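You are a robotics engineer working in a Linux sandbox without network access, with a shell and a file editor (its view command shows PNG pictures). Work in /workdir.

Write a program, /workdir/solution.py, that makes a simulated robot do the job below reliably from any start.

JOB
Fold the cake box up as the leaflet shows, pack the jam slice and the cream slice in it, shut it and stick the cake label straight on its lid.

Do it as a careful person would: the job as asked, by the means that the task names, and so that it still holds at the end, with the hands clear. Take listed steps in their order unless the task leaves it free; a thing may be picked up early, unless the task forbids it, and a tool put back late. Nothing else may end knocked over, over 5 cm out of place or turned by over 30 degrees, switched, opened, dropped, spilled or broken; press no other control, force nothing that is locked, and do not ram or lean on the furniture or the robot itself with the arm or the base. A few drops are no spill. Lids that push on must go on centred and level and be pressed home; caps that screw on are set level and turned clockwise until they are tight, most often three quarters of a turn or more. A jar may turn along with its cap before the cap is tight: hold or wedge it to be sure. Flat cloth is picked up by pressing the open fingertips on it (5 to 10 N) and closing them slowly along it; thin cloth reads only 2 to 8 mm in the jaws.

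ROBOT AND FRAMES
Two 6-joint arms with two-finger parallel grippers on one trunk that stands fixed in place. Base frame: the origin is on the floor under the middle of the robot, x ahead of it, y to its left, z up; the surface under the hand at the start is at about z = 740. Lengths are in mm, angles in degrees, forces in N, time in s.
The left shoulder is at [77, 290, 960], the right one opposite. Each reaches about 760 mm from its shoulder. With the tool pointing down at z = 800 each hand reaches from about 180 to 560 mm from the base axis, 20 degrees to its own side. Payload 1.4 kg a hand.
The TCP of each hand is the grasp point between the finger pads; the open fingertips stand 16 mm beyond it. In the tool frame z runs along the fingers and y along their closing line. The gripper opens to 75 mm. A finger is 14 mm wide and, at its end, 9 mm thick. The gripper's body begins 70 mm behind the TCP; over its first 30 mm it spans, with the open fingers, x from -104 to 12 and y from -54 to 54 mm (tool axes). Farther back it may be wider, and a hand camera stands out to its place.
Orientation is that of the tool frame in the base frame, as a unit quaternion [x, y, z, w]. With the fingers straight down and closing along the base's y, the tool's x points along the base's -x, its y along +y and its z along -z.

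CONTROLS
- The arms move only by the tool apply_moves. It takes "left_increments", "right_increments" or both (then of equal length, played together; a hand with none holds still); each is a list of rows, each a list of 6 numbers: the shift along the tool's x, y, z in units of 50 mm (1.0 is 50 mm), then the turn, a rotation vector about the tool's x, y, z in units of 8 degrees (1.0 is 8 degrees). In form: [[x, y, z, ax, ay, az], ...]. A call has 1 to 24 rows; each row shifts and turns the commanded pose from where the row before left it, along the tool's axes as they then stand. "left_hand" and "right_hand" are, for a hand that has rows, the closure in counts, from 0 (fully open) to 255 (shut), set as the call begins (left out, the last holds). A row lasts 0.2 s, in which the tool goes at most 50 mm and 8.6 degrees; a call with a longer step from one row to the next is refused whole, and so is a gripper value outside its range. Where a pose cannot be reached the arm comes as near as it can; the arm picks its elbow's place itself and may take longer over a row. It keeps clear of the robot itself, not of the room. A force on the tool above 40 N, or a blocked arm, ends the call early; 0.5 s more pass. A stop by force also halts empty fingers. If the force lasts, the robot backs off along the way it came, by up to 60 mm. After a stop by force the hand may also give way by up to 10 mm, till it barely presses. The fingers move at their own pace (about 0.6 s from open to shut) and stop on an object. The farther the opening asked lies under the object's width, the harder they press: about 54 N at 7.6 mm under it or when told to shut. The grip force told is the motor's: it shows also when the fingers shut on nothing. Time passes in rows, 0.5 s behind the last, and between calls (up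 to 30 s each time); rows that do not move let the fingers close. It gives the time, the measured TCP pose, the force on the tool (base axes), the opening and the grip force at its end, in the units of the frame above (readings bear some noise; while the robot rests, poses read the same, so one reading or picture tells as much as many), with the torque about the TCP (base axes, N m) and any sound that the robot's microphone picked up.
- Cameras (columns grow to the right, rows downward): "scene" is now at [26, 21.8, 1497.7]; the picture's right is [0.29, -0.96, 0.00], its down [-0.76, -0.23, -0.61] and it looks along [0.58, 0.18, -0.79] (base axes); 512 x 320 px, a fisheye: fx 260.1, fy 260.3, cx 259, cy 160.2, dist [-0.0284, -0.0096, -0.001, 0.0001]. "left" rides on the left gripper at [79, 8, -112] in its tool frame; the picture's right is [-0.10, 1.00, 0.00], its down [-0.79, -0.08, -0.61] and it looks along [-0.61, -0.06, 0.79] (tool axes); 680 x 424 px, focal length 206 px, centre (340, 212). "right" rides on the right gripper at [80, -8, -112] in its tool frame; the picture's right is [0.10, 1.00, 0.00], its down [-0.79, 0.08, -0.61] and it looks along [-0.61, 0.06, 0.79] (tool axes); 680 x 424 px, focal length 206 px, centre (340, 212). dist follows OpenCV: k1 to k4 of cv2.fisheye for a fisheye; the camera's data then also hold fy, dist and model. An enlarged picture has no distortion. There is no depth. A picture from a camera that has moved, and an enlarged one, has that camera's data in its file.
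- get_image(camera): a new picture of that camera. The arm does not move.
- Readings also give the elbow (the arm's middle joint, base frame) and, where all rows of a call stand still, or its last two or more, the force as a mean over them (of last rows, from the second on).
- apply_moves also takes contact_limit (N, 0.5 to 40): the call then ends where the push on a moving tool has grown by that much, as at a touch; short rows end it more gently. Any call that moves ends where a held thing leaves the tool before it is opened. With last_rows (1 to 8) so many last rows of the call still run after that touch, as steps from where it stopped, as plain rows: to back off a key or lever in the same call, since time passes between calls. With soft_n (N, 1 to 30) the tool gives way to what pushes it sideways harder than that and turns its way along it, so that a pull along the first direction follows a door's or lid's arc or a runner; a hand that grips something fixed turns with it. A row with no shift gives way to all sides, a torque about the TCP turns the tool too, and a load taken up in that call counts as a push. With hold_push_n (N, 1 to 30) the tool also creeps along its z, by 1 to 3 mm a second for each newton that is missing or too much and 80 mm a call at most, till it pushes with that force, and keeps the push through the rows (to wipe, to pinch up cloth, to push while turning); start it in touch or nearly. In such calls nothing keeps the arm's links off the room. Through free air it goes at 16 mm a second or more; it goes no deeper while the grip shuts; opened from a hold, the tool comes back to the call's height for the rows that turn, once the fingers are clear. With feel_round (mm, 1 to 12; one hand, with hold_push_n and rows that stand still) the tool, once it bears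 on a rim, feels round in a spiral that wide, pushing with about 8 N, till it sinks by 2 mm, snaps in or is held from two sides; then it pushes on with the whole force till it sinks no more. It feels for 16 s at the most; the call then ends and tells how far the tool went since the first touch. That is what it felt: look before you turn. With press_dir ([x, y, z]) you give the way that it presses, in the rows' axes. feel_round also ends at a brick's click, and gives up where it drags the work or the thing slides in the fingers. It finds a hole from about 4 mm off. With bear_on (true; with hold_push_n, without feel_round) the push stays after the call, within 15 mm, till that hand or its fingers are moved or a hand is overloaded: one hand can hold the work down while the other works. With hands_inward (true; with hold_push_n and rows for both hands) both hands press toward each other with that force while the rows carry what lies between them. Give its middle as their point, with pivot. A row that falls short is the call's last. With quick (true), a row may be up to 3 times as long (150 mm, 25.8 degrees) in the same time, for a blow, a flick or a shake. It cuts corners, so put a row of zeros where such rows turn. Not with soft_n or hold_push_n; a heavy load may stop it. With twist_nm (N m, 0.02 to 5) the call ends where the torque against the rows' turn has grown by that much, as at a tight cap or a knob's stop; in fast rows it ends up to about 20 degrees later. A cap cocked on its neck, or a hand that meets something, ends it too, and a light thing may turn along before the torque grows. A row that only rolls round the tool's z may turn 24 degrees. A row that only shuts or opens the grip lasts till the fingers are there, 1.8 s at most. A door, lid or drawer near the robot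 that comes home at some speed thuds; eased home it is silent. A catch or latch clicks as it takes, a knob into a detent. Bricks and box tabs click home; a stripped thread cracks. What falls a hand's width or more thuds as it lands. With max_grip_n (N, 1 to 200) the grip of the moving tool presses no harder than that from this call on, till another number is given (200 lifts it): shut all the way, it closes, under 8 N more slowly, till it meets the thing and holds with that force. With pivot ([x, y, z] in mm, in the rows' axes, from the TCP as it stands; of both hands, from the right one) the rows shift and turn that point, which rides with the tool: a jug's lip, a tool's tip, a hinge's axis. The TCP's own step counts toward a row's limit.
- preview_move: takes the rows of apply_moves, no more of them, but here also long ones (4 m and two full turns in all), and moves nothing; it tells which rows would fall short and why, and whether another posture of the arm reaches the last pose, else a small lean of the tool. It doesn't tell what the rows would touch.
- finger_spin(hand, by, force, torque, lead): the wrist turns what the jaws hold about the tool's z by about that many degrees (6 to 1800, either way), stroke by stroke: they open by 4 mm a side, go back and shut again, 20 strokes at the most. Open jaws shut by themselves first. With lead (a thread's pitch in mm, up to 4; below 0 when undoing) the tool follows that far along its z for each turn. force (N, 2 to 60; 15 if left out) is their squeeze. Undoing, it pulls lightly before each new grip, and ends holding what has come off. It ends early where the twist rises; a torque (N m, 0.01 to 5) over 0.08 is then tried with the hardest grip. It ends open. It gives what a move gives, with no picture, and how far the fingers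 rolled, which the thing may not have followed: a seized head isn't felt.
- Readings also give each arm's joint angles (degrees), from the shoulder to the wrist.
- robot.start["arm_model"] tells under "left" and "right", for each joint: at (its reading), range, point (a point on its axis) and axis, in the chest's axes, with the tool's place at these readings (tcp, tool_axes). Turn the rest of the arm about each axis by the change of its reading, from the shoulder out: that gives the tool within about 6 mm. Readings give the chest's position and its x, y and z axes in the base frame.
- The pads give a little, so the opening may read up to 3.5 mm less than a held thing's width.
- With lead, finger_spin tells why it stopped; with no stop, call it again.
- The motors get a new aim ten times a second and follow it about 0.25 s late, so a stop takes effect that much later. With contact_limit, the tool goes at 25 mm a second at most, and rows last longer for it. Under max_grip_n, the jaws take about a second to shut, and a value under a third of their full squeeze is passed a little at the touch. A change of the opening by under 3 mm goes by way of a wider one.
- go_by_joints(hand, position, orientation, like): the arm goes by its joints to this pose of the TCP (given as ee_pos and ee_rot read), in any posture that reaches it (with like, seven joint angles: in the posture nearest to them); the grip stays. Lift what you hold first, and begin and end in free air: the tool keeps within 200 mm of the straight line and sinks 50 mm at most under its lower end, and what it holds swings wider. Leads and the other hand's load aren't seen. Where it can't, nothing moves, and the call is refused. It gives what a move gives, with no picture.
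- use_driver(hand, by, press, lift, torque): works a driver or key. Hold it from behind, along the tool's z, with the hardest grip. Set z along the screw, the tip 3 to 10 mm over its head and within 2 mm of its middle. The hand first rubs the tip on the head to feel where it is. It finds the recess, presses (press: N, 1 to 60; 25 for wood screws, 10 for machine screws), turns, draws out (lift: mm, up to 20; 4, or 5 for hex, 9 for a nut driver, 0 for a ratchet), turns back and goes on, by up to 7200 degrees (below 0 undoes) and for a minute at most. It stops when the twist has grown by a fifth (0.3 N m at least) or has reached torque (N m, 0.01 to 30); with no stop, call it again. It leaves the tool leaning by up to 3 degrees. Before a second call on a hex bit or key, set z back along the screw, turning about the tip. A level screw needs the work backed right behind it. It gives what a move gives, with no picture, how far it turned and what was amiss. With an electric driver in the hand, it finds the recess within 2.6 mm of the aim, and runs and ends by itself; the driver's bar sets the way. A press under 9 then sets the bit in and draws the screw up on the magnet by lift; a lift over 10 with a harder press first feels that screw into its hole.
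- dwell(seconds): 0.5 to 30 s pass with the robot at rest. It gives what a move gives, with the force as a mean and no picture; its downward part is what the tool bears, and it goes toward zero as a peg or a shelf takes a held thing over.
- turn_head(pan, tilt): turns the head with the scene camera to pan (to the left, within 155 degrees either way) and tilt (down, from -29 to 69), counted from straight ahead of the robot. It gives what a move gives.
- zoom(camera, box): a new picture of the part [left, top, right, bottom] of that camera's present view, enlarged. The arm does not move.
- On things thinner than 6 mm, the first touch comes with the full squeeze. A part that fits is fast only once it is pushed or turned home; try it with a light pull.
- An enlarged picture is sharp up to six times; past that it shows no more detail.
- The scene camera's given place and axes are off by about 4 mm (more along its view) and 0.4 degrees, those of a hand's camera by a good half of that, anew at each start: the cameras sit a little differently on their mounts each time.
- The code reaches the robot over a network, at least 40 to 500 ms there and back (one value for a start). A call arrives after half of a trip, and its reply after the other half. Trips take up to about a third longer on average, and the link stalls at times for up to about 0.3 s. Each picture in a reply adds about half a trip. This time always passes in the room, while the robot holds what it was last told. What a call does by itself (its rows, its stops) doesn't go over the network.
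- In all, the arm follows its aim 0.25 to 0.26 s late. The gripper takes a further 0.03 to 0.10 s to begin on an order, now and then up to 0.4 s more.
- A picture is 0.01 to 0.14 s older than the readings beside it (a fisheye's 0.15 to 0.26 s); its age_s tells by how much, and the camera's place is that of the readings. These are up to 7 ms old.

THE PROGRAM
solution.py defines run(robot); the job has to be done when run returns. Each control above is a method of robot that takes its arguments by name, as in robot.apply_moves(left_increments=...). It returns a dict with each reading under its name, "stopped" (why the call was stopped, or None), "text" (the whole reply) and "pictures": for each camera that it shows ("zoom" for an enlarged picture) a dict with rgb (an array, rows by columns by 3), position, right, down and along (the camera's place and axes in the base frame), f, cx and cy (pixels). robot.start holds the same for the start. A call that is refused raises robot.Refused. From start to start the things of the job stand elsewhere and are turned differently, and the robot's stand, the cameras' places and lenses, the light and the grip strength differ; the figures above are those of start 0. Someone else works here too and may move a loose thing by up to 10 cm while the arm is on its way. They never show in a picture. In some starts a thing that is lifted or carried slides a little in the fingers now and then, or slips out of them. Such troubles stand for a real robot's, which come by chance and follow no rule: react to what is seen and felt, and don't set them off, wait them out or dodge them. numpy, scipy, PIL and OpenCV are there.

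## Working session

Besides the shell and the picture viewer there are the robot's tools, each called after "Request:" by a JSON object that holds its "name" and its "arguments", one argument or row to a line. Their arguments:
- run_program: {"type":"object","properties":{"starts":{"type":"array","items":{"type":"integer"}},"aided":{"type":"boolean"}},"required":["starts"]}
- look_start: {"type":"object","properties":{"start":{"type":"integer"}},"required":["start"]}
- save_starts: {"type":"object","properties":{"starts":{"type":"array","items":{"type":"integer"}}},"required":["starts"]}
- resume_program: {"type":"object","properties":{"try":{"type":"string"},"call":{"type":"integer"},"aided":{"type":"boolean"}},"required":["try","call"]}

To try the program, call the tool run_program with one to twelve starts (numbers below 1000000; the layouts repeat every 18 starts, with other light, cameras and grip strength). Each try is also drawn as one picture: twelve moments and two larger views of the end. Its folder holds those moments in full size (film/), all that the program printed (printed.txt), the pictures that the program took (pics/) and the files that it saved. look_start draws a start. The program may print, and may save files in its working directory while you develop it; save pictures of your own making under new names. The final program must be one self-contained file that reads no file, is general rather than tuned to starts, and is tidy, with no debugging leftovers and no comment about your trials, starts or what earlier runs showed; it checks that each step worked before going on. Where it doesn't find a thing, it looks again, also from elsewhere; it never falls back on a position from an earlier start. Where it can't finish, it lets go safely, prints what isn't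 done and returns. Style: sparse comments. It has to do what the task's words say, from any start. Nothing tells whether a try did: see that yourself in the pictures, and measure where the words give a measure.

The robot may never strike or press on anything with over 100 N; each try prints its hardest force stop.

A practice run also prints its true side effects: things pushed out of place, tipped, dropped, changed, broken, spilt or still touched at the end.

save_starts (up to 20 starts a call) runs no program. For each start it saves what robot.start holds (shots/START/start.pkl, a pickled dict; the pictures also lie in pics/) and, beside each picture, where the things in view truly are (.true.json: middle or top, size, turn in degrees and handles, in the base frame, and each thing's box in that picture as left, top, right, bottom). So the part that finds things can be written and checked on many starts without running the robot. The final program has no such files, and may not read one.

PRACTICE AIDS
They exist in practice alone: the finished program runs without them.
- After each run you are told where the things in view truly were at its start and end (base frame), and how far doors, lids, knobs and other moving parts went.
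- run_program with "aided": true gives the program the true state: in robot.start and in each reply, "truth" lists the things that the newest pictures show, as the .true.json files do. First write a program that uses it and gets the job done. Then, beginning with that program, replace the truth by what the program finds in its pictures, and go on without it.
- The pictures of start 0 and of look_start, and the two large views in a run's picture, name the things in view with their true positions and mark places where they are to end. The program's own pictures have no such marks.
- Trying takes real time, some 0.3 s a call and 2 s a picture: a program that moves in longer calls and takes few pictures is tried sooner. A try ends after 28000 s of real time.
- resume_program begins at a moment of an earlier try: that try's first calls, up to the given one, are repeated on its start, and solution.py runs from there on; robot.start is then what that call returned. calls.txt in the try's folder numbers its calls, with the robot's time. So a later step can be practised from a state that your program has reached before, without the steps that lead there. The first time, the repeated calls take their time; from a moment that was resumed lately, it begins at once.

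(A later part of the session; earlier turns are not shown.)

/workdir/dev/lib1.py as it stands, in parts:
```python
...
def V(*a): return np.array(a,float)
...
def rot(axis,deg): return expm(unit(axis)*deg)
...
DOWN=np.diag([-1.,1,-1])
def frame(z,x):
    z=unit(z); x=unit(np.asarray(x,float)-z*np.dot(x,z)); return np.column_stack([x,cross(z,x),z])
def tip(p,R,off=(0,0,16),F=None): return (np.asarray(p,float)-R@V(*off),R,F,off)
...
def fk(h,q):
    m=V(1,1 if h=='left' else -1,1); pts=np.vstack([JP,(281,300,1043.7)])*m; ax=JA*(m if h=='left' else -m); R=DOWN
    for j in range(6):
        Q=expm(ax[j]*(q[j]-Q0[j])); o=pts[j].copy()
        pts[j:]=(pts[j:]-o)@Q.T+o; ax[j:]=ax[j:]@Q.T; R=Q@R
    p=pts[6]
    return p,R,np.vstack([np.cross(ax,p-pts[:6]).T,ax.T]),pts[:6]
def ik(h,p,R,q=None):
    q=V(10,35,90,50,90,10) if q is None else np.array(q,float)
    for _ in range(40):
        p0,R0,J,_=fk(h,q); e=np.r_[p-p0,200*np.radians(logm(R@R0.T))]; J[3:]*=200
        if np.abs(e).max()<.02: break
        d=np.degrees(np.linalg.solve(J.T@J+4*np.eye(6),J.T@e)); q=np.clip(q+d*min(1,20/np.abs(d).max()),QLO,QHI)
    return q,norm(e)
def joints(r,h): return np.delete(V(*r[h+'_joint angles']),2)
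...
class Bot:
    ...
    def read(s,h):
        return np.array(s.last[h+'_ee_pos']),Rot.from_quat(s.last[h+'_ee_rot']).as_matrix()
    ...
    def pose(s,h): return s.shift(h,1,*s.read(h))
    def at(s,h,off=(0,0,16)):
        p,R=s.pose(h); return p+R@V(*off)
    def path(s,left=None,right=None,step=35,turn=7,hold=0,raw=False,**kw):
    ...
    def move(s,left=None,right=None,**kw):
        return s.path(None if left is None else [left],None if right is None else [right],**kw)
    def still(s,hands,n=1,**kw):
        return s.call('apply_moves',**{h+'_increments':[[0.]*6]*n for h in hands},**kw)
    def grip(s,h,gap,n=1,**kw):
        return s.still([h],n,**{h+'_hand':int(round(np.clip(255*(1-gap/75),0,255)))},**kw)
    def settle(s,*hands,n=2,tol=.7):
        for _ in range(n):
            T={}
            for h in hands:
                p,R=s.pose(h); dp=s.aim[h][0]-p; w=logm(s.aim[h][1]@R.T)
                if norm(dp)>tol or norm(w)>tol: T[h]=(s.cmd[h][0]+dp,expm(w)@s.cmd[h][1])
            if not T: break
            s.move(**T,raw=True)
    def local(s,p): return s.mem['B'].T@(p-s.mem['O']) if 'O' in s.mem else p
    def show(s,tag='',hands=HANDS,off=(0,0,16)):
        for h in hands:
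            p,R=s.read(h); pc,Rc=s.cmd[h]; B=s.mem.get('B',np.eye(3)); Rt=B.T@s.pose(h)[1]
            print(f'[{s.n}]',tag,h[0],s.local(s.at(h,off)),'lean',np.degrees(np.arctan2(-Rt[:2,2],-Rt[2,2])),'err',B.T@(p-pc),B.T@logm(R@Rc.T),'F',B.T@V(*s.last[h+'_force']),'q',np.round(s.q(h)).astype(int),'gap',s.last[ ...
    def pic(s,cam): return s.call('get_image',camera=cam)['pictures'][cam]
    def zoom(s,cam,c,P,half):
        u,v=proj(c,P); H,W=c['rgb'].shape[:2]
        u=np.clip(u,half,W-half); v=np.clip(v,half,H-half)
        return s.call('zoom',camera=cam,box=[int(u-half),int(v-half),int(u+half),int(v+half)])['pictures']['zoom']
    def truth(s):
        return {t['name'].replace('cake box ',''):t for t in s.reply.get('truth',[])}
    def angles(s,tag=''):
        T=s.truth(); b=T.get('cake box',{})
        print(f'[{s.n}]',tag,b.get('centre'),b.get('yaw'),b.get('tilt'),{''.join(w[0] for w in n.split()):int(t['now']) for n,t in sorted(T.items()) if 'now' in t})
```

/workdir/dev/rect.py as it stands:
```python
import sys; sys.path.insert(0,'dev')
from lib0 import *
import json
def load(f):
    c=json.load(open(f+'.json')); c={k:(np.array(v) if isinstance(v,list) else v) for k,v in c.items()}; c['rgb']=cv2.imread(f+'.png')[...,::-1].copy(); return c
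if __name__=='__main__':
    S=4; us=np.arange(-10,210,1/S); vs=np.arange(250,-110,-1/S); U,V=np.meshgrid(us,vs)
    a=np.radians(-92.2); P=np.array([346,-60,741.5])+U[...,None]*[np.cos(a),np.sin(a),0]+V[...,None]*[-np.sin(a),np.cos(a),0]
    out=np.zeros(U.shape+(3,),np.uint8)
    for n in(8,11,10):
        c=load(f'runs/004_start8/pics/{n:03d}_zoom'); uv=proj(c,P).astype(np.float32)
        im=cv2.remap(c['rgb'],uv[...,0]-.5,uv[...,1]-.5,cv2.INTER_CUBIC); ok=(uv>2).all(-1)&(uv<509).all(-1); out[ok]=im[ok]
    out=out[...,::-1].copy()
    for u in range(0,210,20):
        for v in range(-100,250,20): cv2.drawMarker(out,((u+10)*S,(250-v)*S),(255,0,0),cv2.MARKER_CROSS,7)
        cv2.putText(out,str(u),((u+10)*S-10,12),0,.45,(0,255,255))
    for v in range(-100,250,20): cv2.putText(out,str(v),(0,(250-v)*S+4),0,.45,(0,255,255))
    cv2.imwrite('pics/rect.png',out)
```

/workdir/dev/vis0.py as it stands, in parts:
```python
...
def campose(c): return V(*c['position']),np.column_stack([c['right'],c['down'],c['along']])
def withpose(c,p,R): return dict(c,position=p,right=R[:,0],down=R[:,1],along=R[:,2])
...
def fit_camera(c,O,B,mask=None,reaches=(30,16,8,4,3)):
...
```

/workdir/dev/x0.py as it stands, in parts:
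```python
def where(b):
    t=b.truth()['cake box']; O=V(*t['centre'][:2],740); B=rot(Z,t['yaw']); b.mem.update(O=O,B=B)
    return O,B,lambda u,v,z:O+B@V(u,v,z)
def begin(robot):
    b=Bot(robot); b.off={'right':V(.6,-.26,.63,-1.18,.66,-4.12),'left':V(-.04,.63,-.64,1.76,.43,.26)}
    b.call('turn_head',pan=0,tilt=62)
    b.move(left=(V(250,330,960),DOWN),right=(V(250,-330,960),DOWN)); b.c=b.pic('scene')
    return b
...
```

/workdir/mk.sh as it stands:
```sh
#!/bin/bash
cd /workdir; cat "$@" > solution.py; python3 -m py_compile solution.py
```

Request:
{"name": "run_program", "arguments": {
  "starts": [3],
  "aided": true
}}

```text
start 3: the program ran to its end; ended at 96 s after 44 calls; force stops 0; side effects: none; picture: runs/020_start3/film.png
truly, at the start (base frame, mm): cake box middle [407.0, -41.0, 741.0], turned -89.0 degrees; jam slice middle [354.0, 199.0, 753.0], turned -63.0 degrees; cake box inside top [411.0, -41.0, 742.0], turned -89.0 degrees; cream slice middle [621.0, 228.0, 753.0], turned -139.0 degrees; cake label middle [468.0, -371.0, 815.0], turned -108.0 degrees; cake box right front ear middle [339.0, -145.0, 741.0], turned to -0.0 degrees (shut 90.0, open 0.0); cake box left front ear middle [335.0, 61.0, 741.0], turned to -0.0 degrees (shut 90.0, open 0.0); cake box right outer wall middle [409.0, -153.0, 741.0], turned to -0.0 degrees (shut 90.0, open 0.0); cake box right wall top middle [409.0, -181.0, 741.0], turned to -0.0 degrees (shut 90.0, open 0.0); cake box front wall middle [335.0, -42.0, 741.0], turned to 0.0 degrees (shut 90.0, open 0.0); cake box right inner wall middle [410.0, -209.0, 741.0], turned to -0.0 degrees (shut 90.0, open 0.0); cake box left outer wall middle [405.0, 71.0, 741.0], turned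 to -0.0 degrees (shut 90.0, open 0.0); cake box left wall top middle [405.0, 99.0, 741.0], turned to -0.0 degrees (shut 90.0, open 0.0); cake box left inner wall middle [404.0, 127.0, 741.0], turned to -0.0 degrees (shut 90.0, open 0.0); cake box right back ear middle [479.0, -143.0, 741.0], turned to 0.0 degrees (shut 90.0, open 0.0); cake box left back ear middle [475.0, 63.0, 741.0], turned to 0.0 degrees (shut 90.0, open 0.0)
truly, at the end (base frame, mm): cake box middle [410.0, -51.0, 741.0], turned -88.0 degrees; jam slice middle [354.0, 199.0, 753.0], turned -63.0 degrees; cake box inside top [414.0, -51.0, 742.0], turned -88.0 degrees; cream slice middle [621.0, 228.0, 753.0], turned -139.0 degrees; cake label middle [468.0, -371.0, 815.0], turned -108.0 degrees; cake box left outer wall middle [406.0, 61.0, 741.0], turned to 0.0 degrees (shut 90.0, open 0.0); cake box left wall top middle [405.0, 89.0, 741.0], turned to 0.0 degrees (shut 90.0, open 0.0); cake box left front ear middle [336.0, 49.0, 741.0], turned to 0.4 degrees (shut 90.0, open 0.0); cake box left inner wall middle [404.0, 117.0, 741.0], turned to 0.0 degrees (shut 90.0, open 0.0); cake box left back ear middle [477.0, 54.0, 741.0], turned to 0.3 degrees (shut 90.0, open 0.0); cake box front wall middle [339.0, -54.0, 741.0], turned to 0.5 degrees (shut 90.0, open 0.0); cake box back wall middle [482.0, -49.0, 741.0], turned to 0.0 degrees (shut 90.0, open 0.0); cake box left lid wing middle [550.0, 50.0, 741.0], turned to 0.2 degrees (shut 90.0, open 0.0); cake box lid middle [553.0, -46.0, 741.0], turned to -0.0 degrees (shut 90.0, open 0.0); cake box right front ear middle [344.0, -157.0, 741.0], turned to 0.4 degrees (shut 90.0, open 0.0); cake box right outer wall middle [414.0, -163.0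, 741.0], turned to 0.1 degrees (shut 90.0, open 0.0)
truly, parts that move: cake box right front ear turns from 90 (shut) to 0 (open) degrees: -0 at the start, -0 to 0.4 on the way, 0.4 at the end; cake box left front ear turns from 90 (shut) to 0 (open) degrees: -0 at the start, -0 to 0.4 on the way, 0.4 at the end; cake box right outer wall turns from 90 (shut) to 0 (open) degrees: -0 at the start, -0 to 0.3 on the way, 0.1 at the end; cake box right wall top turns from 90 (shut) to 0 (open) degrees: -0 at the start, -0 to -0 on the way, -0 at the end; cake box front wall turns from 90 (shut) to 0 (open) degrees: 0 at the start, 0 to 0.5 on the way, 0.5 at the end; cake box right inner wall turns from 90 (shut) to 0 (open) degrees: -0 at the start, -0 to -0 on the way, -0 at the end; cake box left outer wall turns from 90 (shut) to 0 (open) degrees: -0 at the start, -0 to 0.2 on the way, 0 at the end; cake box left wall top turns from 90 (shut) to 0 (open) degrees: -0 at the start, -0 to -0 on the way, 0 at the end
ft lid wing 25 20 7 0
  [23] ['right hand out of reach, approached as far as the arm can: row 1 (row 1: joint 4 at its end (1 is at the shoulder); short by 32.0 mm and 1.0 degrees)']
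  [24] ['right hand out of reach, approached as far as the arm can: row 1 (row 1: joint 4 at its end (1 is at the shoulder); short by 29.0 mm and 1.0 degrees)']
  [25] ['right hand out of reach, approached as far as the arm can: row 1 (row 1: joint 4 at its end (1 is at the shoulder); short by 27.0 mm and 1.0 degrees)']
  [26] ['right hand out of reach, approached as far as the arm can: row 1 (row 1: joint 4 at its end (1 is at the shoulder); short by 25.0 mm and 1.0 degrees)']
  [27] ['right hand out of reach, approached as far as the arm can: row 1 (row 1: joint 4 at its end (1 is at the shoulder); short by 5.0 mm and 0.0 degrees)']
[27] press r [-105.1   -0.9   81.2] lean [ 2.3 -0.7] err [0. 0. 0.] [0. 0. 0.] F [ 0.3 -0.2  0.5] q [42 77 14 88 88 46] gap 74.9 0.2
[28] grip r [-104.4    0.9   80.8] lean [ 2.3 -0.9] err [ 0.8  1.7 -0.4] [ 0.2 -0.   0.2] F [-0.2  0.1  0.9] q [42 77 14 88 88 45] gap 0.0 9.0
   roll 21 gap 0.0 8.9 angle 0.1
   roll 42 gap 0.0 9.2 angle 0.1
   rest 0.2
--- right front ear 12 12 7 0
  [33] ['left hand out of reach, approached as far as the arm can: row 6 (row 6: the arm would meet the other arm; short by 27.0 mm and 0.0 degrees)']
  [34] ['left hand out of reach, approached as far as the arm can: row 1 (row 1: the arm would meet the other arm; short by 33.0 mm and 0.0 degrees)']
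  [35] ['left hand out of reach, approached as far as the arm can: row 1 (row 1: the arm would meet the other arm; short by 29.0 mm and 0.0 degrees)']
  [36] ['left hand out of reach, approached as far as the arm can: row 1 (row 1: the arm would meet the other arm; short by 33.0 mm and 0.0 degrees)']
  [37] ['left hand out of reach, approached as far as the arm can: row 1 (row 1: the arm would meet the other arm; short by 10.0 mm and 0.0 degrees)']
[37] press l [-219.9 -120.   145.1] lean [0.7 0.1] err [0. 0. 0.] [0. 0. 0.] F [-0.9 -0.4 -0.4] q [ 27   8 114  56  90  28] gap 74.8 0.1
[38] grip l [-219.9 -118.4  144.5] lean [1.1 0.1] err [ 0.2  1.6 -0.6] [0.  0.3 0.1] F [ 0.2 -0.6 -0.9] q [ 27   9 113  57  90  28] gap 0.1 0.0
   roll 21 gap 0.1 0.1 angle 0.4
   roll 42 gap 0.1 0.0 angle 0.4
   roll 56 gap 0.1 0.0 angle 0.4
   rest 0.4
[44]  [410.0, -51.0, 741.0] -88.0 0 {'bw': 0, 'fw': 0, 'lbe': 0, 'lfe': 0, 'liw': 0, 'llw': 0, 'low': 0, 'lwt': 0, 'l': 0, 'rfe': 0, 'row': 0}
```

```bash
cd /workdir; head -14 runs/020_start3/printed.txt | cut -c1-200
```

```text
--- left front ear 10 6 7 0
[7] press r [-97.6 -67.9   1.8] lean [-1.5  0.2] err [-12.9   3.7  31.6] [0.3 3.  0.3] F [-3.7  5.8  9.4] q [48 61 64 57 90 51] gap 74.7 0.0
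[8] grip r [-100.   -66.2    1.4] lean [-1.3 -0.4] err [-15.3   5.4  31.2] [ 0.9  3.2 -0.1] F [-0.2 -1.7  8.8] q [48 61 64 57 91 52] gap 52.3 3.6
   roll 21 gap 34.7 0.1 angle 0.1
   rest 0.1
--- left back ear 20 12 7 0
  [12] ['right hand out of reach, approached as far as the arm can: row 3 (row 3: joint 4 at its end (1 is at the shoulder); short by 25.0 mm and 0.0 degrees)']
  [13] ['right hand out of reach, approached as far as the arm can: row 1 (row 1: joint 4 at its end (1 is at the shoulder); short by 31.0 mm and 1.0 degrees)']
  [14] ['right hand out of reach, approached as far as the arm can: row 1 (row 1: joint 4 at its end (1 is at the shoulder); short by 30.0 mm and 1.0 degrees)']
  [15] ['right hand out of reach, approached as far as the arm can: row 1 (row 1: joint 4 at its end (1 is at the shoulder); short by 29.0 mm and 1.0 degrees)']
  [16] ["right hand out of reach, approached as far as the arm can: row 1 (row 1: the arm can't take that pose from this posture; short by 5.0 mm and 0.0 degrees)"]
[16] press r [-100.1   -5.2   60.9] lean [-0.  -0.2] err [0. 0. 0.] [0. 0. 0.] F [-0.  -0.6  2.8] q [43 79 14 88 90 47] gap 74.9 0.1
[17] grip r [-99.3  -4.5  55.5] lean [-0.4 -0.6] err [ 0.7  0.7 -5.4] [ 0.3 -0.4  0.3] F [-1.   0.8  0.1] q [43 77 20 84 90 46] gap 0.0 0.0
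   roll 21 gap 0.0 0.1 angle 0.1
```

```bash
cd /workdir
cat > dev/e13.py <<'E'
def poses():
    out=[]
    for a in(0,4,15,30,45,60): out.append((rot(X,a)@DOWN,0 if a else 255,(0,-37.5 if a else 0,16)))
    for a in(15,30,45): out.append((rot(X,a)@DOWN,255,(0,0,16)))
    for a in(-25,-12,0,15,30,42): out.append((rot(X,a)@rot(Z,90)@DOWN,255,(0,0,16)))
    return out
def run(robot):
    b=begin(robot); P=V(380,-70,741.5)
    for R,g,F in poses():
        b.move(right=tip(P+Z*20,R,F),right_hand=g)
        b.path(right=[tip(P+Z*2,R,F),tip(P,R,F,-Z*4)],step=8,hold=2); b.pic('right')
        b.move(right=tip(P+Z*20,R,F))
E
./mk.sh dev/lib1.py dev/x0.py dev/e13.py; python3 - <<'E'
exec(open('/workdir/solution.py').read())
for R,g,F in poses():
    p=tip(V(380,-70,760),R,F); q,e=ik('right',*p[:2]); print(q,round(e,1),-R[:,2],fk('right',q)[3][3:,2])
E
```

```text
[32.3 46.5 87.  46.5 90.  32.3] 0.0 [-0. -0.  1.] [1016.3  942.3  907. ]
[35.  48.5 82.8 46.4 86.7 35. ] 0.0 [-0.  -0.1  1. ] [1018.4  946.1  909.3]
[31.  43.2 92.5 36.4 77.2 31.9] 0.0 [-0.  -0.3  1. ] [1019.1  951.2  911.7]
[ 25.2  39.1 102.9  24.1  63.1  28.5] 0.0 [-0.  -0.5  0.9] [1008.5  946.1  906.1]
[ 19.3  38.9 110.4  12.4  48.1  26.4] 0.0 [-0.  -0.7  0.7] [985.7 927.8 890.5]
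[ 14.   42.3 115.3  -0.3  32.8  26.5] 0.0 [-0.  -0.9  0.5] [951.9 898.9 866. ]
[26.7 41.4 98.4 33.3 76.6 27.5] 0.0 [-0.  -0.3  1. ] [1009.6  940.8  902. ]
[ 20.9  40.1 106.6  21.7  62.1  23.8] 0.0 [-0.  -0.5  0.9] [990.4 925.8 887.3]
[ 15.5  42.4 111.8  10.8  47.1  21.4] 0.0 [-0.  -0.7  0.7] [960.4 899.1 863.9]
[ 47.3  65.8  59.2  73.9 106.7 -39.9] 0.0 [-0.   0.4  0.9] [976.6 893.8 874.6]
[ 44.2  53.5  77.2  57.7  98.6 -45.2] 0.0 [-0.   0.2  1. ] [1002.4  923.4  894.6]
[ 40.6  44.7  90.4  44.9  90.  -49.4] 0.0 [-0. -0.  1.] [1016.3  942.3  907. ]
[ 35.2  36.8 103.8  30.7  77.8 -53.9] 0.0 [-0.  -0.3  1. ] [1020.6  953.5  913.4]
[ 28.9  32.3 114.4  17.7  64.1 -57.4] 0.0 [-0.  -0.5  0.9] [1011.1  950.5  909.3]
[ 23.7  31.7 121.    7.4  52.2 -59.4] 0.0 [-0.  -0.7  0.7] [994.5 938.4 898.7]
```

Request:
{"name": "run_program", "arguments": {
  "starts": [3],
  "aided": true
}}

```text
start 3: the program ran to its end; ended at 70 s after 63 calls; force stops 0; side effects: none; picture: runs/021_start3/film.png
truly, at the start (base frame, mm): cake box middle [407.0, -41.0, 741.0], turned -89.0 degrees; jam slice middle [354.0, 199.0, 753.0], turned -63.0 degrees; cake box inside top [411.0, -41.0, 742.0], turned -89.0 degrees; cream slice middle [621.0, 228.0, 753.0], turned -139.0 degrees; cake label middle [468.0, -371.0, 815.0], turned -108.0 degrees; cake box right front ear middle [339.0, -145.0, 741.0], turned to -0.0 degrees (shut 90.0, open 0.0); cake box left front ear middle [335.0, 61.0, 741.0], turned to -0.0 degrees (shut 90.0, open 0.0); cake box right outer wall middle [409.0, -153.0, 741.0], turned to -0.0 degrees (shut 90.0, open 0.0); cake box right wall top middle [409.0, -181.0, 741.0], turned to -0.0 degrees (shut 90.0, open 0.0); cake box front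 wall middle [335.0, -42.0, 741.0], turned to 0.0 degrees (shut 90.0, open 0.0); cake box right inner wall middle [410.0, -209.0, 741.0], turned to -0.0 degrees (shut 90.0, open 0.0); cake box left outer wall middle [405.0, 71.0, 741.0], turned to -0.0 degrees (shut 90.0, open 0.0); cake box left wall top middle [405.0, 99.0, 741.0], turned to -0.0 degrees (shut 90.0, open 0.0); cake box left inner wall middle [404.0, 127.0, 741.0], turned to -0.0 degrees (shut 90.0, open 0.0); cake box right back ear middle [479.0, -143.0, 741.0], turned to 0.0 degrees (shut 90.0, open 0.0); cake box left back ear middle [475.0, 63.0, 741.0], turned to 0.0 degrees (shut 90.0, open 0.0)
truly, at the end (base frame, mm): cake box middle [407.0, -40.0, 741.0], turned -89.0 degrees; jam slice middle [354.0, 199.0, 753.0], turned -63.0 degrees; cake box inside top [411.0, -40.0, 742.0], turned -89.0 degrees; cream slice middle [621.0, 228.0, 753.0], turned -139.0 degrees; cake label middle [468.0, -371.0, 815.0], turned -108.0 degrees; cake box front wall middle [335.0, -41.0, 741.0], turned to 0.1 degrees (shut 90.0, open 0.0); cake box right front ear middle [338.0, -144.0, 741.0], turned to 0.0 degrees (shut 90.0, open 0.0); cake box right outer wall middle [408.0, -152.0, 741.0], turned to 0.0 degrees (shut 90.0, open 0.0); cake box right wall top middle [409.0, -180.0, 741.0], turned to -0.0 degrees (shut 90.0, open 0.0); cake box back wall middle [479.0, -39.0, 741.0], turned to 0.1 degrees (shut 90.0, open 0.0); cake box right back ear middle [479.0, -142.0, 741.0], turned to 0.0 degrees (shut 90.0, open 0.0); cake box right inner wall middle [409.0, -208.0, 741.0], turned to -0.0 degrees (shut 90.0, open 0.0); cake box left front ear middle [335.0, 62.0, 741.0], turned to 0.0 degrees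 (shut 90.0, open 0.0); cake box left outer wall middle [405.0, 72.0, 741.0], turned to 0.0 degrees (shut 90.0, open 0.0); cake box left back ear middle [475.0, 64.0, 741.0], turned to 0.0 degrees (shut 90.0, open 0.0); cake box lid middle [549.0, -38.0, 741.0], turned to 0.1 degrees (shut 90.0, open 0.0)
truly, parts that move: cake box right front ear turns from 90 (shut) to 0 (open) degrees: -0 at the start, -0 to -0 on the way, 0 at the end; cake box left front ear turns from 90 (shut) to 0 (open) degrees: -0 at the start, -0 to -0 on the way, 0 at the end; cake box right outer wall turns from 90 (shut) to 0 (open) degrees: -0 at the start, -0 to -0 on the way, 0 at the end; cake box right wall top turns from 90 (shut) to 0 (open) degrees: -0 at the start, -0 to -0 on the way, -0 at the end; cake box front wall turns from 90 (shut) to 0 (open) degrees: 0 at the start, 0 to 0.1 on the way, 0.1 at the end; cake box right inner wall turns from 90 (shut) to 0 (open) degrees: -0 at the start, -0 to -0 on the way, -0 at the end; cake box left outer wall turns from 90 (shut) to 0 (open) degrees: -0 at the start, -0 to -0 on the way, 0 at the end; cake box left wall top turns from 90 (shut) to 0 (open) degrees: -0 at the start, -0 to -0 on the way, 0 at the end
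```

```bash
cd /workdir; cat > dev/sup.py <<'E'
import sys; sys.path.insert(0,'dev')
exec(open('dev/lib1.py').read()); exec(open('dev/vis0.py').read())
from rect import load
import glob
run=sorted(glob.glob('runs/*'))[-1]
hist=pickle.load(open(run+'/hist.pkl','rb'))
T=[t for t in hist[2][4]['truth'] if t['name']=='cake box'][0]
O=V(*T['centre'][:2],740); B=rot(Z,T['yaw']); np.set_printoptions(precision=2)
files=sorted(glob.glob(run+'/pics/*.png'))[3:]; off=V(.6,-.26,.63,-1.18,.66,-4.12)
for f,hh in zip(files,[h for h in hist if h[5]]):
    cam=list(hh[5])[0]
    if cam!='right': continue
    c=load(f[:-4]); rd=[x for x in hist if x[0]<=hh[0] and 'left_ee_pos' in x[4]][-1][4]
    dark=(c['rgb'].astype(int).sum(-1)<170).astype(np.uint8); dark[:170]=0; dark[:,:165]=0; dark[:,515:]=0
    mask=cv2.dilate(dark,np.ones((7,7),np.uint8)).astype(np.float32)
    p0,R0=campose(c); tp=V(*rd[cam+'_ee_pos']); tR=Rot.from_quat(rd[cam+'_ee_rot']).as_matrix()
    q,_=ik(cam,tp,tR,joints(rd,cam)); a,A=fk(cam,q+off)[:2]; D=A@tR.T
    p,R,g,n,rms,_=fit_camera(withpose(c,a+D@(p0-tp),D@R0),O,B,mask,(12,8,4,3))
    dR=R@R0.T; tp2=p+dR@(tp-p0); R2=dR@tR; d=R2.T@-Z
    print(g,n,'%.2f'%rms,'down in tool',d,'ang y %.1f x %.1f'%(np.degrees(np.arctan2(d[1],d[2])),np.degrees(np.arctan2(d[0],d[2]))),'support %.2f'%(tp2[2]-741.5),'(kin %.2f)'%(a[2]-741.5),'gap',rd['right_finger_gap'],'Fz',rd['right_force'][2], 'beyond pad corner %.2f'%(tp2[2]-741.5-d@V(0,np.sign(d[1])*rd['right_finger_gap']/2,16)))
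E
python3 dev/sup.py
```

```text
168 170 0.25 down in tool [ 0. -0.  1.] ang y -0.1 x 0.1 support 16.06 (kin 15.69) gap 0.0 Fz 3.7 beyond pad corner 0.06
134 135 0.25 down in tool [ 0.01 -0.07  1.  ] ang y -3.7 x 0.8 support 18.75 (kin 18.83) gap 74.8 Fz 4.5 beyond pad corner 0.36
129 131 0.24 down in tool [ 0.01 -0.25  0.97] ang y -14.5 x 0.5 support 26.71 (kin 26.34) gap 74.8 Fz 5.4 beyond pad corner 1.83
141 143 0.27 down in tool [ 0.01 -0.5   0.87] ang y -29.7 x 0.4 support 36.12 (kin 35.20) gap 74.6 Fz 5.2 beyond pad corner 3.73
143 148 0.21 down in tool [ 0.01 -0.71  0.71] ang y -44.9 x 0.6 support 43.74 (kin 41.97) gap 74.5 Fz 6.7 beyond pad corner 6.12
134 137 0.21 down in tool [ 0.01 -0.87  0.5 ] ang y -60.2 x 0.9 support 48.64 (kin 46.25) gap 74.2 Fz 3.3 beyond pad corner 8.49
166 166 0.26 down in tool [ 0.01 -0.26  0.97] ang y -15.0 x 0.5 support 17.17 (kin 16.29) gap 0.0 Fz 4.0 beyond pad corner 1.72
142 147 0.23 down in tool [ 0.01 -0.5   0.87] ang y -29.9 x 0.9 support 17.01 (kin 15.67) gap 0.0 Fz 5.4 beyond pad corner 3.14
125 129 0.24 down in tool [ 0.   -0.71  0.71] ang y -45.0 x 0.2 support 16.74 (kin 14.51) gap 0.0 Fz 7.8 beyond pad corner 5.43
100 101 0.37 down in tool [-0.42 -0.    0.91] ang y -0.2 x -25.0 support 17.71 (kin 18.19) gap 0.0 Fz 5.1 beyond pad corner 3.21
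84 85 0.31 down in tool [-0.21 -0.    0.98] ang y -0.0 x -12.4 support 17.23 (kin 17.13) gap 0.0 Fz 4.6 beyond pad corner 1.60
88 89 0.26 down in tool [-0.01  0.    1.  ] ang y 0.0 x -0.6 support 16.04 (kin 15.82) gap 0.0 Fz 4.3 beyond pad corner 0.04
109 111 0.23 down in tool [ 0.24 -0.    0.97] ang y -0.2 x 14.2 support 17.49 (kin 16.52) gap 0.0 Fz 4.9 beyond pad corner 1.97
120 123 0.23 down in tool [0.49 0.   0.87] ang y 0.2 x 29.5 support 17.96 (kin 16.18) gap 0.0 Fz 6.4 beyond pad corner 4.03
133 139 0.22 down in tool [0.67 0.01 0.75] ang y 0.7 x 41.7 support 17.20 (kin 14.78) gap 0.0 Fz 6.8 beyond pad corner 5.25
```

```bash
cd /workdir
cat > dev/e14.py <<'E'
def run(robot):
    b=begin(robot); c=b.c; O,B,W=where(b); U,Vv=B[:,0],B[:,1]; N=-Z*28; h='right'
    R=rot(U,1.3)@frame(-Z,U); P=W(25,-63.5,0)
    b.move(right=tip(P+Z*6,R)); b.settle(h); b.show('',[h])
    b.path(right=[tip(P,R,F=-Z*4)],step=10,hold=1); b.show('touch',[h])
    b.path(right=[tip(P,R,F=N)],step=15,hold=1); b.show('press',[h])
    b.grip(h,0,3,max_grip_n=6); b.show('grip',[h]); g=b.last['right_finger_gap']; I=(0,-g/2,16); A=b.at(h,I)
    b.path(right=[tip(A,rot(U,-a)@R,I,N) for a in(6,12,18)],step=49,turn=8.5,max_grip_n=16); b.show('roll',[h]); b.angles()
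    for k in range(4): b.still([h],3); print(b.last['right_finger_gap'],b.last['right_gripper_force'],b.truth()['front wall']['now'])
    g=b.last['right_finger_gap']; I=(0,-g/2,16); A=b.at(h,I)
    for a in(9,0): b.move(right=tip(A,rot(U,-a)@R,I,N),hold=2); print(a,b.last['right_finger_gap'],b.last['right_gripper_force'],b.truth()['front wall']['now'])
    b.zoom(h,b.pic(h),b.at(h),90)
    b.move(right=tip(A,R,(0,-37.5,16)),right_hand=0,hold=2); b.angles()
    b.move(right=tip(A+Z*80,R,(0,-37.5,16))); b.angles()
E
./mk.sh dev/lib1.py dev/x0.py dev/e14.py
```

```text
(no output)
```

Request:
{"name": "run_program", "arguments": {
  "starts": [3],
  "aided": true
}}

```text
start 3: the program ran to its end; ended at 30 s after 20 calls; force stops 0; side effects: none; picture: runs/022_start3/film.png
truly, at the start (base frame, mm): cake box middle [407.0, -41.0, 741.0], turned -89.0 degrees; jam slice middle [354.0, 199.0, 753.0], turned -63.0 degrees; cake box inside top [411.0, -41.0, 742.0], turned -89.0 degrees; cream slice middle [621.0, 228.0, 753.0], turned -139.0 degrees; cake label middle [468.0, -371.0, 815.0], turned -108.0 degrees; cake box right front ear middle [339.0, -145.0, 741.0], turned to -0.0 degrees (shut 90.0, open 0.0); cake box left front ear middle [335.0, 61.0, 741.0], turned to -0.0 degrees (shut 90.0, open 0.0); cake box right outer wall middle [409.0, -153.0, 741.0], turned to -0.0 degrees (shut 90.0, open 0.0); cake box right wall top middle [409.0, -181.0, 741.0], turned to -0.0 degrees (shut 90.0, open 0.0); cake box front wall middle [335.0, -42.0, 741.0], turned to 0.0 degrees (shut 90.0, open 0.0); cake box right inner wall middle [410.0, -209.0, 741.0], turned to -0.0 degrees (shut 90.0, open 0.0); cake box left outer wall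 middle [405.0, 71.0, 741.0], turned to -0.0 degrees (shut 90.0, open 0.0); cake box left wall top middle [405.0, 99.0, 741.0], turned to -0.0 degrees (shut 90.0, open 0.0); cake box left inner wall middle [404.0, 127.0, 741.0], turned to -0.0 degrees (shut 90.0, open 0.0); cake box right back ear middle [479.0, -143.0, 741.0], turned to 0.0 degrees (shut 90.0, open 0.0); cake box left back ear middle [475.0, 63.0, 741.0], turned to 0.0 degrees (shut 90.0, open 0.0)
truly, at the end (base frame, mm): cake box middle [351.0, -39.0, 741.0], turned -91.0 degrees; jam slice middle [354.0, 199.0, 753.0], turned -63.0 degrees; cake box inside top [355.0, -39.0, 742.0], turned -91.0 degrees; cream slice middle [621.0, 228.0, 753.0], turned -139.0 degrees; cake label middle [468.0, -371.0, 815.0], turned -108.0 degrees; cake box front wall middle [279.0, -38.0, 741.0], turned to 0.0 degrees (shut 90.0, open 0.0); cake box right outer wall middle [349.0, -151.0, 741.0], turned to 0.1 degrees (shut 90.0, open 0.0); cake box right front ear middle [279.0, -141.0, 741.0], turned to 0.6 degrees (shut 90.0, open 0.0); cake box back wall middle [423.0, -41.0, 741.0], turned to -0.0 degrees (shut 90.0, open 0.0); cake box right wall top middle [349.0, -180.0, 741.0], turned to -0.1 degrees (shut 90.0, open 0.0); cake box right back ear middle [419.0, -144.0, 741.0], turned to 0.0 degrees (shut 90.0, open 0.0); cake box left front ear middle [283.0, 65.0, 741.0], turned to 0.8 degrees (shut 90.0, open 0.0); cake box left outer wall middle [353.0, 73.0, 741.0], turned to 0.0 degrees (shut 90.0, open 0.0); cake box right inner wall middle [348.0, -207.0, 741.0], turned to -0.0 degrees (shut 90.0, open 0.0); cake box left back ear middle [423.0, 63.0, 741.0], turned to 0.0 degrees (shut 90.0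, open 0.0); cake box lid middle [494.0, -42.0, 741.0], turned to 0.0 degrees (shut 90.0, open 0.0)
truly, parts that move: cake box right front ear turns from 90 (shut) to 0 (open) degrees: -0 at the start, -0 to 0.6 on the way, 0.6 at the end; cake box left front ear turns from 90 (shut) to 0 (open) degrees: -0 at the start, -0 to 0.8 on the way, 0.8 at the end; cake box right outer wall turns from 90 (shut) to 0 (open) degrees: -0 at the start, -0 to 0.4 on the way, 0.1 at the end; cake box right wall top turns from 90 (shut) to 0 (open) degrees: -0 at the start, -0.1 to -0 on the way, -0.1 at the end; cake box front wall turns from 90 (shut) to 0 (open) degrees: 0 at the start, 0 to 0.3 on the way, 0 at the end; cake box right inner wall turns from 90 (shut) to 0 (open) degrees: -0 at the start, -0 to -0 on the way, -0 at the end; cake box left outer wall turns from 90 (shut) to 0 (open) degrees: -0 at the start, -0 to 0.2 on the way, 0 at the end; cake box left wall top turns from 90 (shut) to 0 (open) degrees: -0 at the start, -0 to -0 on the way, -0 at the end
[6]  r [ 23.9 -63.2   7.4] lean [ 0.1 -1.4] err [ 0.1 -0.5  1.2] [-0.   0.3 -0.4] F [ 3.  -3.   0.7] q [ 44  41 100  38  90 -42] gap 74.9 0.0
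[7] touch r [ 24.2 -63.9   0.6] lean [ 0.3 -1. ] err [-2.1  4.5  8.6] [ 0.9  0.4 -0.1] F [ 4.9 -5.6  5.7] q [ 44  42 100  37  90 -42] gap 74.8 0.1
[8] press r [ 23.8 -68.3  -3. ] lean [ 0.1 -0.2] err [-13.3  32.2  49.9] [7.2 0.3 0.7] F [-0.7  3.2 26.6] q [ 44  43 100  37  89 -42] gap 74.8 0.0
[9] grip r [ 23.1 -67.3  -2.5] lean [ 0.2 -0.3] err [-13.9  33.2  50.4] [7.3 0.4 0.6] F [-0.3  0.1 26.5] q [ 44  43 100  37  90 -42] gap 72.7 3.8
[10] roll r [ 21.6 -52.8   4.1] lean [ 0.1 13.9] err [-1.3 27.9 62. ] [ 6.  -2.1 -0.2] F [ 2.2 -0.2 26.1] q [ 39  54  79  59  81 -49] gap 39.6 0.0
[10]  [403.0, -40.0, 741.0] -89.0 0 {'bw': 0, 'fw': 0, 'lbe': 0, 'lfe': 0, 'low': 0, 'lwt': 0, 'rbe': 0, 'rfe': 0, 'riw': 0, 'row': 0, 'rwt': 0}
19.4 0.0 0.3
0.0 39.5 0.3
0.0 39.8 0.3
0.0 39.5 0.3
9 0.0 39.6 0.3
0 0.0 39.6 0.3
[19]  [351.0, -39.0, 741.0] -91.0 0 {'bw': 0, 'fw': 0, 'lbe': 0, 'lfe': 0, 'low': 0, 'l': 0, 'rbe': 0, 'rfe': 0, 'riw': 0, 'row': 0, 'rwt': 0}
[20]  [351.0, -39.0, 741.0] -91.0 0 {'bw': 0, 'fw': 0, 'lbe': 0, 'lfe': 0, 'low': 0, 'l': 0, 'rbe': 0, 'rfe': 0, 'riw': 0, 'row': 0, 'rwt': 0}
```

```bash
cd /workdir; cat > dev/e14.py <<'E'
def run(robot):
    b=begin(robot); h='right'
    for N,F,tilt,turn,a1 in((8,4,1.5,4,12),(8,4,1.5,12,12),(14,4,1.5,4,12),(14,7,1.5,4,12),(14,7,1.5,12,12),(14,7,2.5,12,12),(14,7,.5,12,12),(20,7,1.5,12,12),(20,11,1.5,12,12),(6,2.5,1.5,12,12),(10,7,1.5,12,12),(14,7,1.5,2,12)):
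        O,B,W=where(b); U=B[:,0]
        R=rot(U,tilt)@frame(-Z,U); P=W(25,-65,0)
        b.move(right=tip(P+Z*6,R),right_hand=0); b.settle(h)
        b.path(right=[tip(P,R,F=-Z*4),tip(P,R,F=-Z*N)],step=10,hold=1); ln=lambda:round(np.degrees(np.arcsin(b.pose(h)[1][2,1])),1); l0=ln()
        b.grip(h,0,4,max_grip_n=F); g=b.last['right_finger_gap']; I=(0,-g/2,16); A=b.at(h,I); s=f'N{N} F{F} t{tilt} turn{turn}: lean {l0} {ln()} gap {g} {b.last["right_gripper_force"]} in {b.local(A)} out {b.local(b.at(h,(0,g/2,16)))} ->'
        b.path(right=[tip(A,rot(U,-a)@R,I,-Z*N) for a in np.linspace(0,a1,a1//turn+1)[1:]],step=140,turn=25,quick=turn>8)
        for k in range(3):
            s+=f' ({b.last["right_finger_gap"]} {b.truth().get("front wall",{}).get("now")})'
            if b.last['right_finger_gap']<g-10: break
            b.still([h],2)
        R2=rot(U,-a1)@R; p,_=b.pose(h)
        b.move(right=(p+Z*3,R2),right_hand=0,hold=1); b.move(right=(p+Z*20,R),hold=1); print(s,'rest',b.truth().get("front wall",{}).get("now"))
E
./mk.sh dev/lib1.py dev/x0.py dev/e14.py
```

```text
(no output)
```

Request:
{"name": "run_program", "arguments": {
  "starts": [3],
  "aided": true
}}

```text
start 3: the program ran to its end; ended at 177 s after 98 calls; force stops 0; side effects: none; picture: runs/023_start3/film.png
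truly, at the start (base frame, mm): cake box middle [407.0, -41.0, 741.0], turned -89.0 degrees; jam slice middle [354.0, 199.0, 753.0], turned -63.0 degrees; cake box inside top [411.0, -41.0, 742.0], turned -89.0 degrees; cream slice middle [621.0, 228.0, 753.0], turned -139.0 degrees; cake label middle [468.0, -371.0, 815.0], turned -108.0 degrees; cake box right front ear middle [339.0, -145.0, 741.0], turned to -0.0 degrees (shut 90.0, open 0.0); cake box left front ear middle [335.0, 61.0, 741.0], turned to -0.0 degrees (shut 90.0, open 0.0); cake box right outer wall middle [409.0, -153.0, 741.0], turned to -0.0 degrees (shut 90.0, open 0.0); cake box right wall top middle [409.0, -181.0, 741.0], turned to -0.0 degrees (shut 90.0, open 0.0); cake box front wall middle [335.0, -42.0, 741.0], turned to 0.0 degrees (shut 90.0, open 0.0); cake box right inner wall middle [410.0, -209.0, 741.0], turned to -0.0 degrees (shut 90.0, open 0.0); cake box left outer wall middle [405.0, 71.0, 741.0], turned to -0.0 degrees (shut 90.0, open 0.0); cake box left wall top middle [405.0, 99.0, 741.0], turned to -0.0 degrees (shut 90.0, open 0.0); cake box left inner wall middle [404.0, 127.0, 741.0], turned to -0.0 degrees (shut 90.0, open 0.0); cake box right back ear middle [479.0, -143.0, 741.0], turned to 0.0 degrees (shut 90.0, open 0.0); cake box left back ear middle [475.0, 63.0, 741.0], turned to 0.0 degrees (shut 90.0, open 0.0)
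truly, at the end (base frame, mm): cake box middle [397.0, -41.0, 741.0], turned -90.0 degrees; jam slice middle [354.0, 199.0, 753.0], turned -63.0 degrees; cake box inside top [401.0, -41.0, 742.0], turned -90.0 degrees; cream slice middle [621.0, 228.0, 753.0], turned -139.0 degrees; cake label middle [468.0, -371.0, 815.0], turned -108.0 degrees; cake box front wall middle [325.0, -41.0, 741.0], turned to 0.1 degrees (shut 90.0, open 0.0); cake box right front ear middle [327.0, -144.0, 741.0], turned to 0.1 degrees (shut 90.0, open 0.0); cake box right outer wall middle [398.0, -153.0, 741.0], turned to 0.0 degrees (shut 90.0, open 0.0); cake box left front ear middle [326.0, 62.0, 741.0], turned to 0.6 degrees (shut 90.0, open 0.0); cake box right wall top middle [398.0, -181.0, 741.0], turned to -0.0 degrees (shut 90.0, open 0.0); cake box back wall middle [469.0, -40.0, 741.0], turned to 0.0 degrees (shut 90.0, open 0.0); cake box left outer wall middle [396.0, 71.0, 741.0], turned to 0.2 degrees (shut 90.0, open 0.0); cake box right back ear middle [468.0, -143.0, 741.0], turned to 0.4 degrees (shut 90.0, open 0.0); cake box right inner wall middle [398.0, -209.0, 741.0], turned to -0.0 degrees (shut 90.0, open 0.0); cake box left wall top middle [396.0, 100.0, 741.0], turned to 0.0 degrees (shut 90.0, open 0.0); cake box left back ear middle [467.0, 63.0, 741.0], turned to 0.5 degrees (shut 90.0, open 0.0)
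truly, parts that move: cake box right front ear turns from 90 (shut) to 0 (open) degrees: -0 at the start, -0 to 0.1 on the way, 0.1 at the end; cake box left front ear turns from 90 (shut) to 0 (open) degrees: -0 at the start, -0 to 0.6 on the way, 0.6 at the end; cake box right outer wall turns from 90 (shut) to 0 (open) degrees: -0 at the start, -0 to 0.3 on the way, 0 at the end; cake box right wall top turns from 90 (shut) to 0 (open) degrees: -0 at the start, -0 to -0 on the way, -0 at the end; cake box front wall turns from 90 (shut) to 0 (open) degrees: 0 at the start, 0 to 1.3 on the way, 0.1 at the end; cake box right inner wall turns from 90 (shut) to 0 (open) degrees: -0 at the start, -0 to -0 on the way, -0 at the end; cake box left outer wall turns from 90 (shut) to 0 (open) degrees: -0 at the start, -0 to 0.4 on the way, 0.2 at the end; cake box left wall top turns from 90 (shut) to 0 (open) degrees: -0 at the start, -0 to -0 on the way, 0 at the end
N8 F4 t1.5 turn4: lean -1.0 -1.0 gap 67.0 2.8 in [ 24.  -32.7   0.9] out [ 23.9 -99.7  -0.3] -> (50.0 1.2) rest 1.2
N8 F4 t1.5 turn12: lean -1.0 -1.0 gap 64.5 3.5 in [ 24.7 -34.7   0.5] out [ 24.6 -99.2  -0.5] -> (23.4 0.1) rest 0.2
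N14 F4 t1.5 turn4: lean -0.7 -0.9 gap 64.1 7.4 in [ 24.8 -36.1  -0.1] out [  24.7 -100.2   -1.1] -> (50.0 0.1) rest 0.2
N14 F7 t1.5 turn4: lean -0.8 -0.8 gap 67.1 4.1 in [ 24.7 -34.8  -0.1] out [  24.6 -101.8   -1. ] -> (43.0 0.8) rest 0.8
N14 F7 t1.5 turn12: lean -0.7 -0.7 gap 67.7 5.4 in [ 25.1 -34.9   0.3] out [  25.3 -102.6   -0.6] -> (48.6 0.1) rest 0.2
N14 F7 t2.5 turn12: lean -1.9 -1.0 gap 61.9 4.9 in [ 24.7 -39.3   0. ] out [  24.5 -101.2   -1. ] -> (50.0 0.1) rest 0.1
N14 F7 t0.5 turn12: lean -0.5 -0.7 gap 70.4 4.5 in [ 25.1 -29.8  -0. ] out [  24.8 -100.2   -0.9] -> (58.2 0.1) rest 0.2
N20 F7 t1.5 turn12: lean -0.6 -0.7 gap 67.9 4.3 in [ 25.3 -33.6  -0.5] out [  25.2 -101.5   -1.4] -> (54.9 0.2) rest 0.2
N20 F11 t1.5 turn12: lean -0.6 -0.6 gap 64.6 9.7 in [ 24.6 -37.3  -0.7] out [  24.3 -101.9   -1.4] -> (62.1 0.0) (46.2 0.2) rest 0.2
N6 F2.5 t1.5 turn12: lean -1.2 -1.0 gap 66.7 1.8 in [ 24.4 -32.9   1.1] out [ 24.3 -99.6  -0.1] -> (54.3 1.1) rest 1.1
N10 F7 t1.5 turn12: lean -0.9 -0.7 gap 61.9 5.6 in [ 24.9 -37.    0.4] out [ 24.7 -98.9  -0.4] -> (44.9 0.1) rest 0.2
N14 F7 t1.5 turn2: lean -0.8 -0.8 gap 65.6 5.2 in [ 25.2 -35.4   0.1] out [  25.2 -101.    -0.8] -> (39.4 0.1) rest 0.1
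```

```bash
cd /workdir
cat > dev/e15.py <<'E'
def run(robot):
    b=begin(robot); c=b.c; h='right'; O,B,W=where(b); U,Vv=B[:,0],B[:,1]
    R=rot(U,0)@frame(-Z,U); P=W(0,0,1.5)
    b.move(right=tip(P+Z*6,R)); b.settle(h)
    b.path(right=[tip(P,R,F=-Z*4),tip(P,R,F=-Z*10)],step=10,hold=1); b.show('press',[h])
    for d in(20,40,55): b.move(right=tip(P-X*d,R,F=-Z*10-X*3),step=10); b.show('drag',[h]); b.angles()
    p,_=b.pose(h); b.path(right=[(p,R),(p+Z*30,R)],step=15); b.pic('scene'); O,B,W=where(b); U,Vv=B[:,0],B[:,1]; b.angles()
    R0=frame(-Z,U); R=rot(U,8)@R0; I=(0,-37.5,16); A=W(25,-28,1.5); N=-Z*16
    b.move(right=tip(A+Z*20,R,I)); b.settle(h)
    b.path(right=[tip(A,R,I,-Z*4),tip(A,R,I,N)],step=10,hold=1); b.show('press',[h],I)
    b.grip(h,0,4,max_grip_n=8); g=b.last['right_finger_gap']; I=(0,-g/2,16); A=b.at(h,I); b.show('grip',[h],I); b.angles()
    for a in(0,-10,-20,-30,-40,-30,-15,0):
        b.move(right=tip(A,rot(U,a)@R0,I,N),turn=4); print(a,b.last['right_finger_gap'],b.last['right_gripper_force'],b.truth()['front wall']['now'],b.truth()['cake box']['centre'],b.local(b.at(h,I)))
        if a==-40: b.zoom(h,b.pic(h),b.at(h),90)
    b.zoom(h,b.pic(h),b.at(h),90)
    p,_=b.pose(h); b.move(right=(p+Z*2,R0),right_hand=0,hold=2); b.angles()
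    b.move(right=(p+Z*80,R0)); b.angles()
E
./mk.sh dev/lib1.py dev/x0.py dev/e15.py
```

```text
(no output)
```

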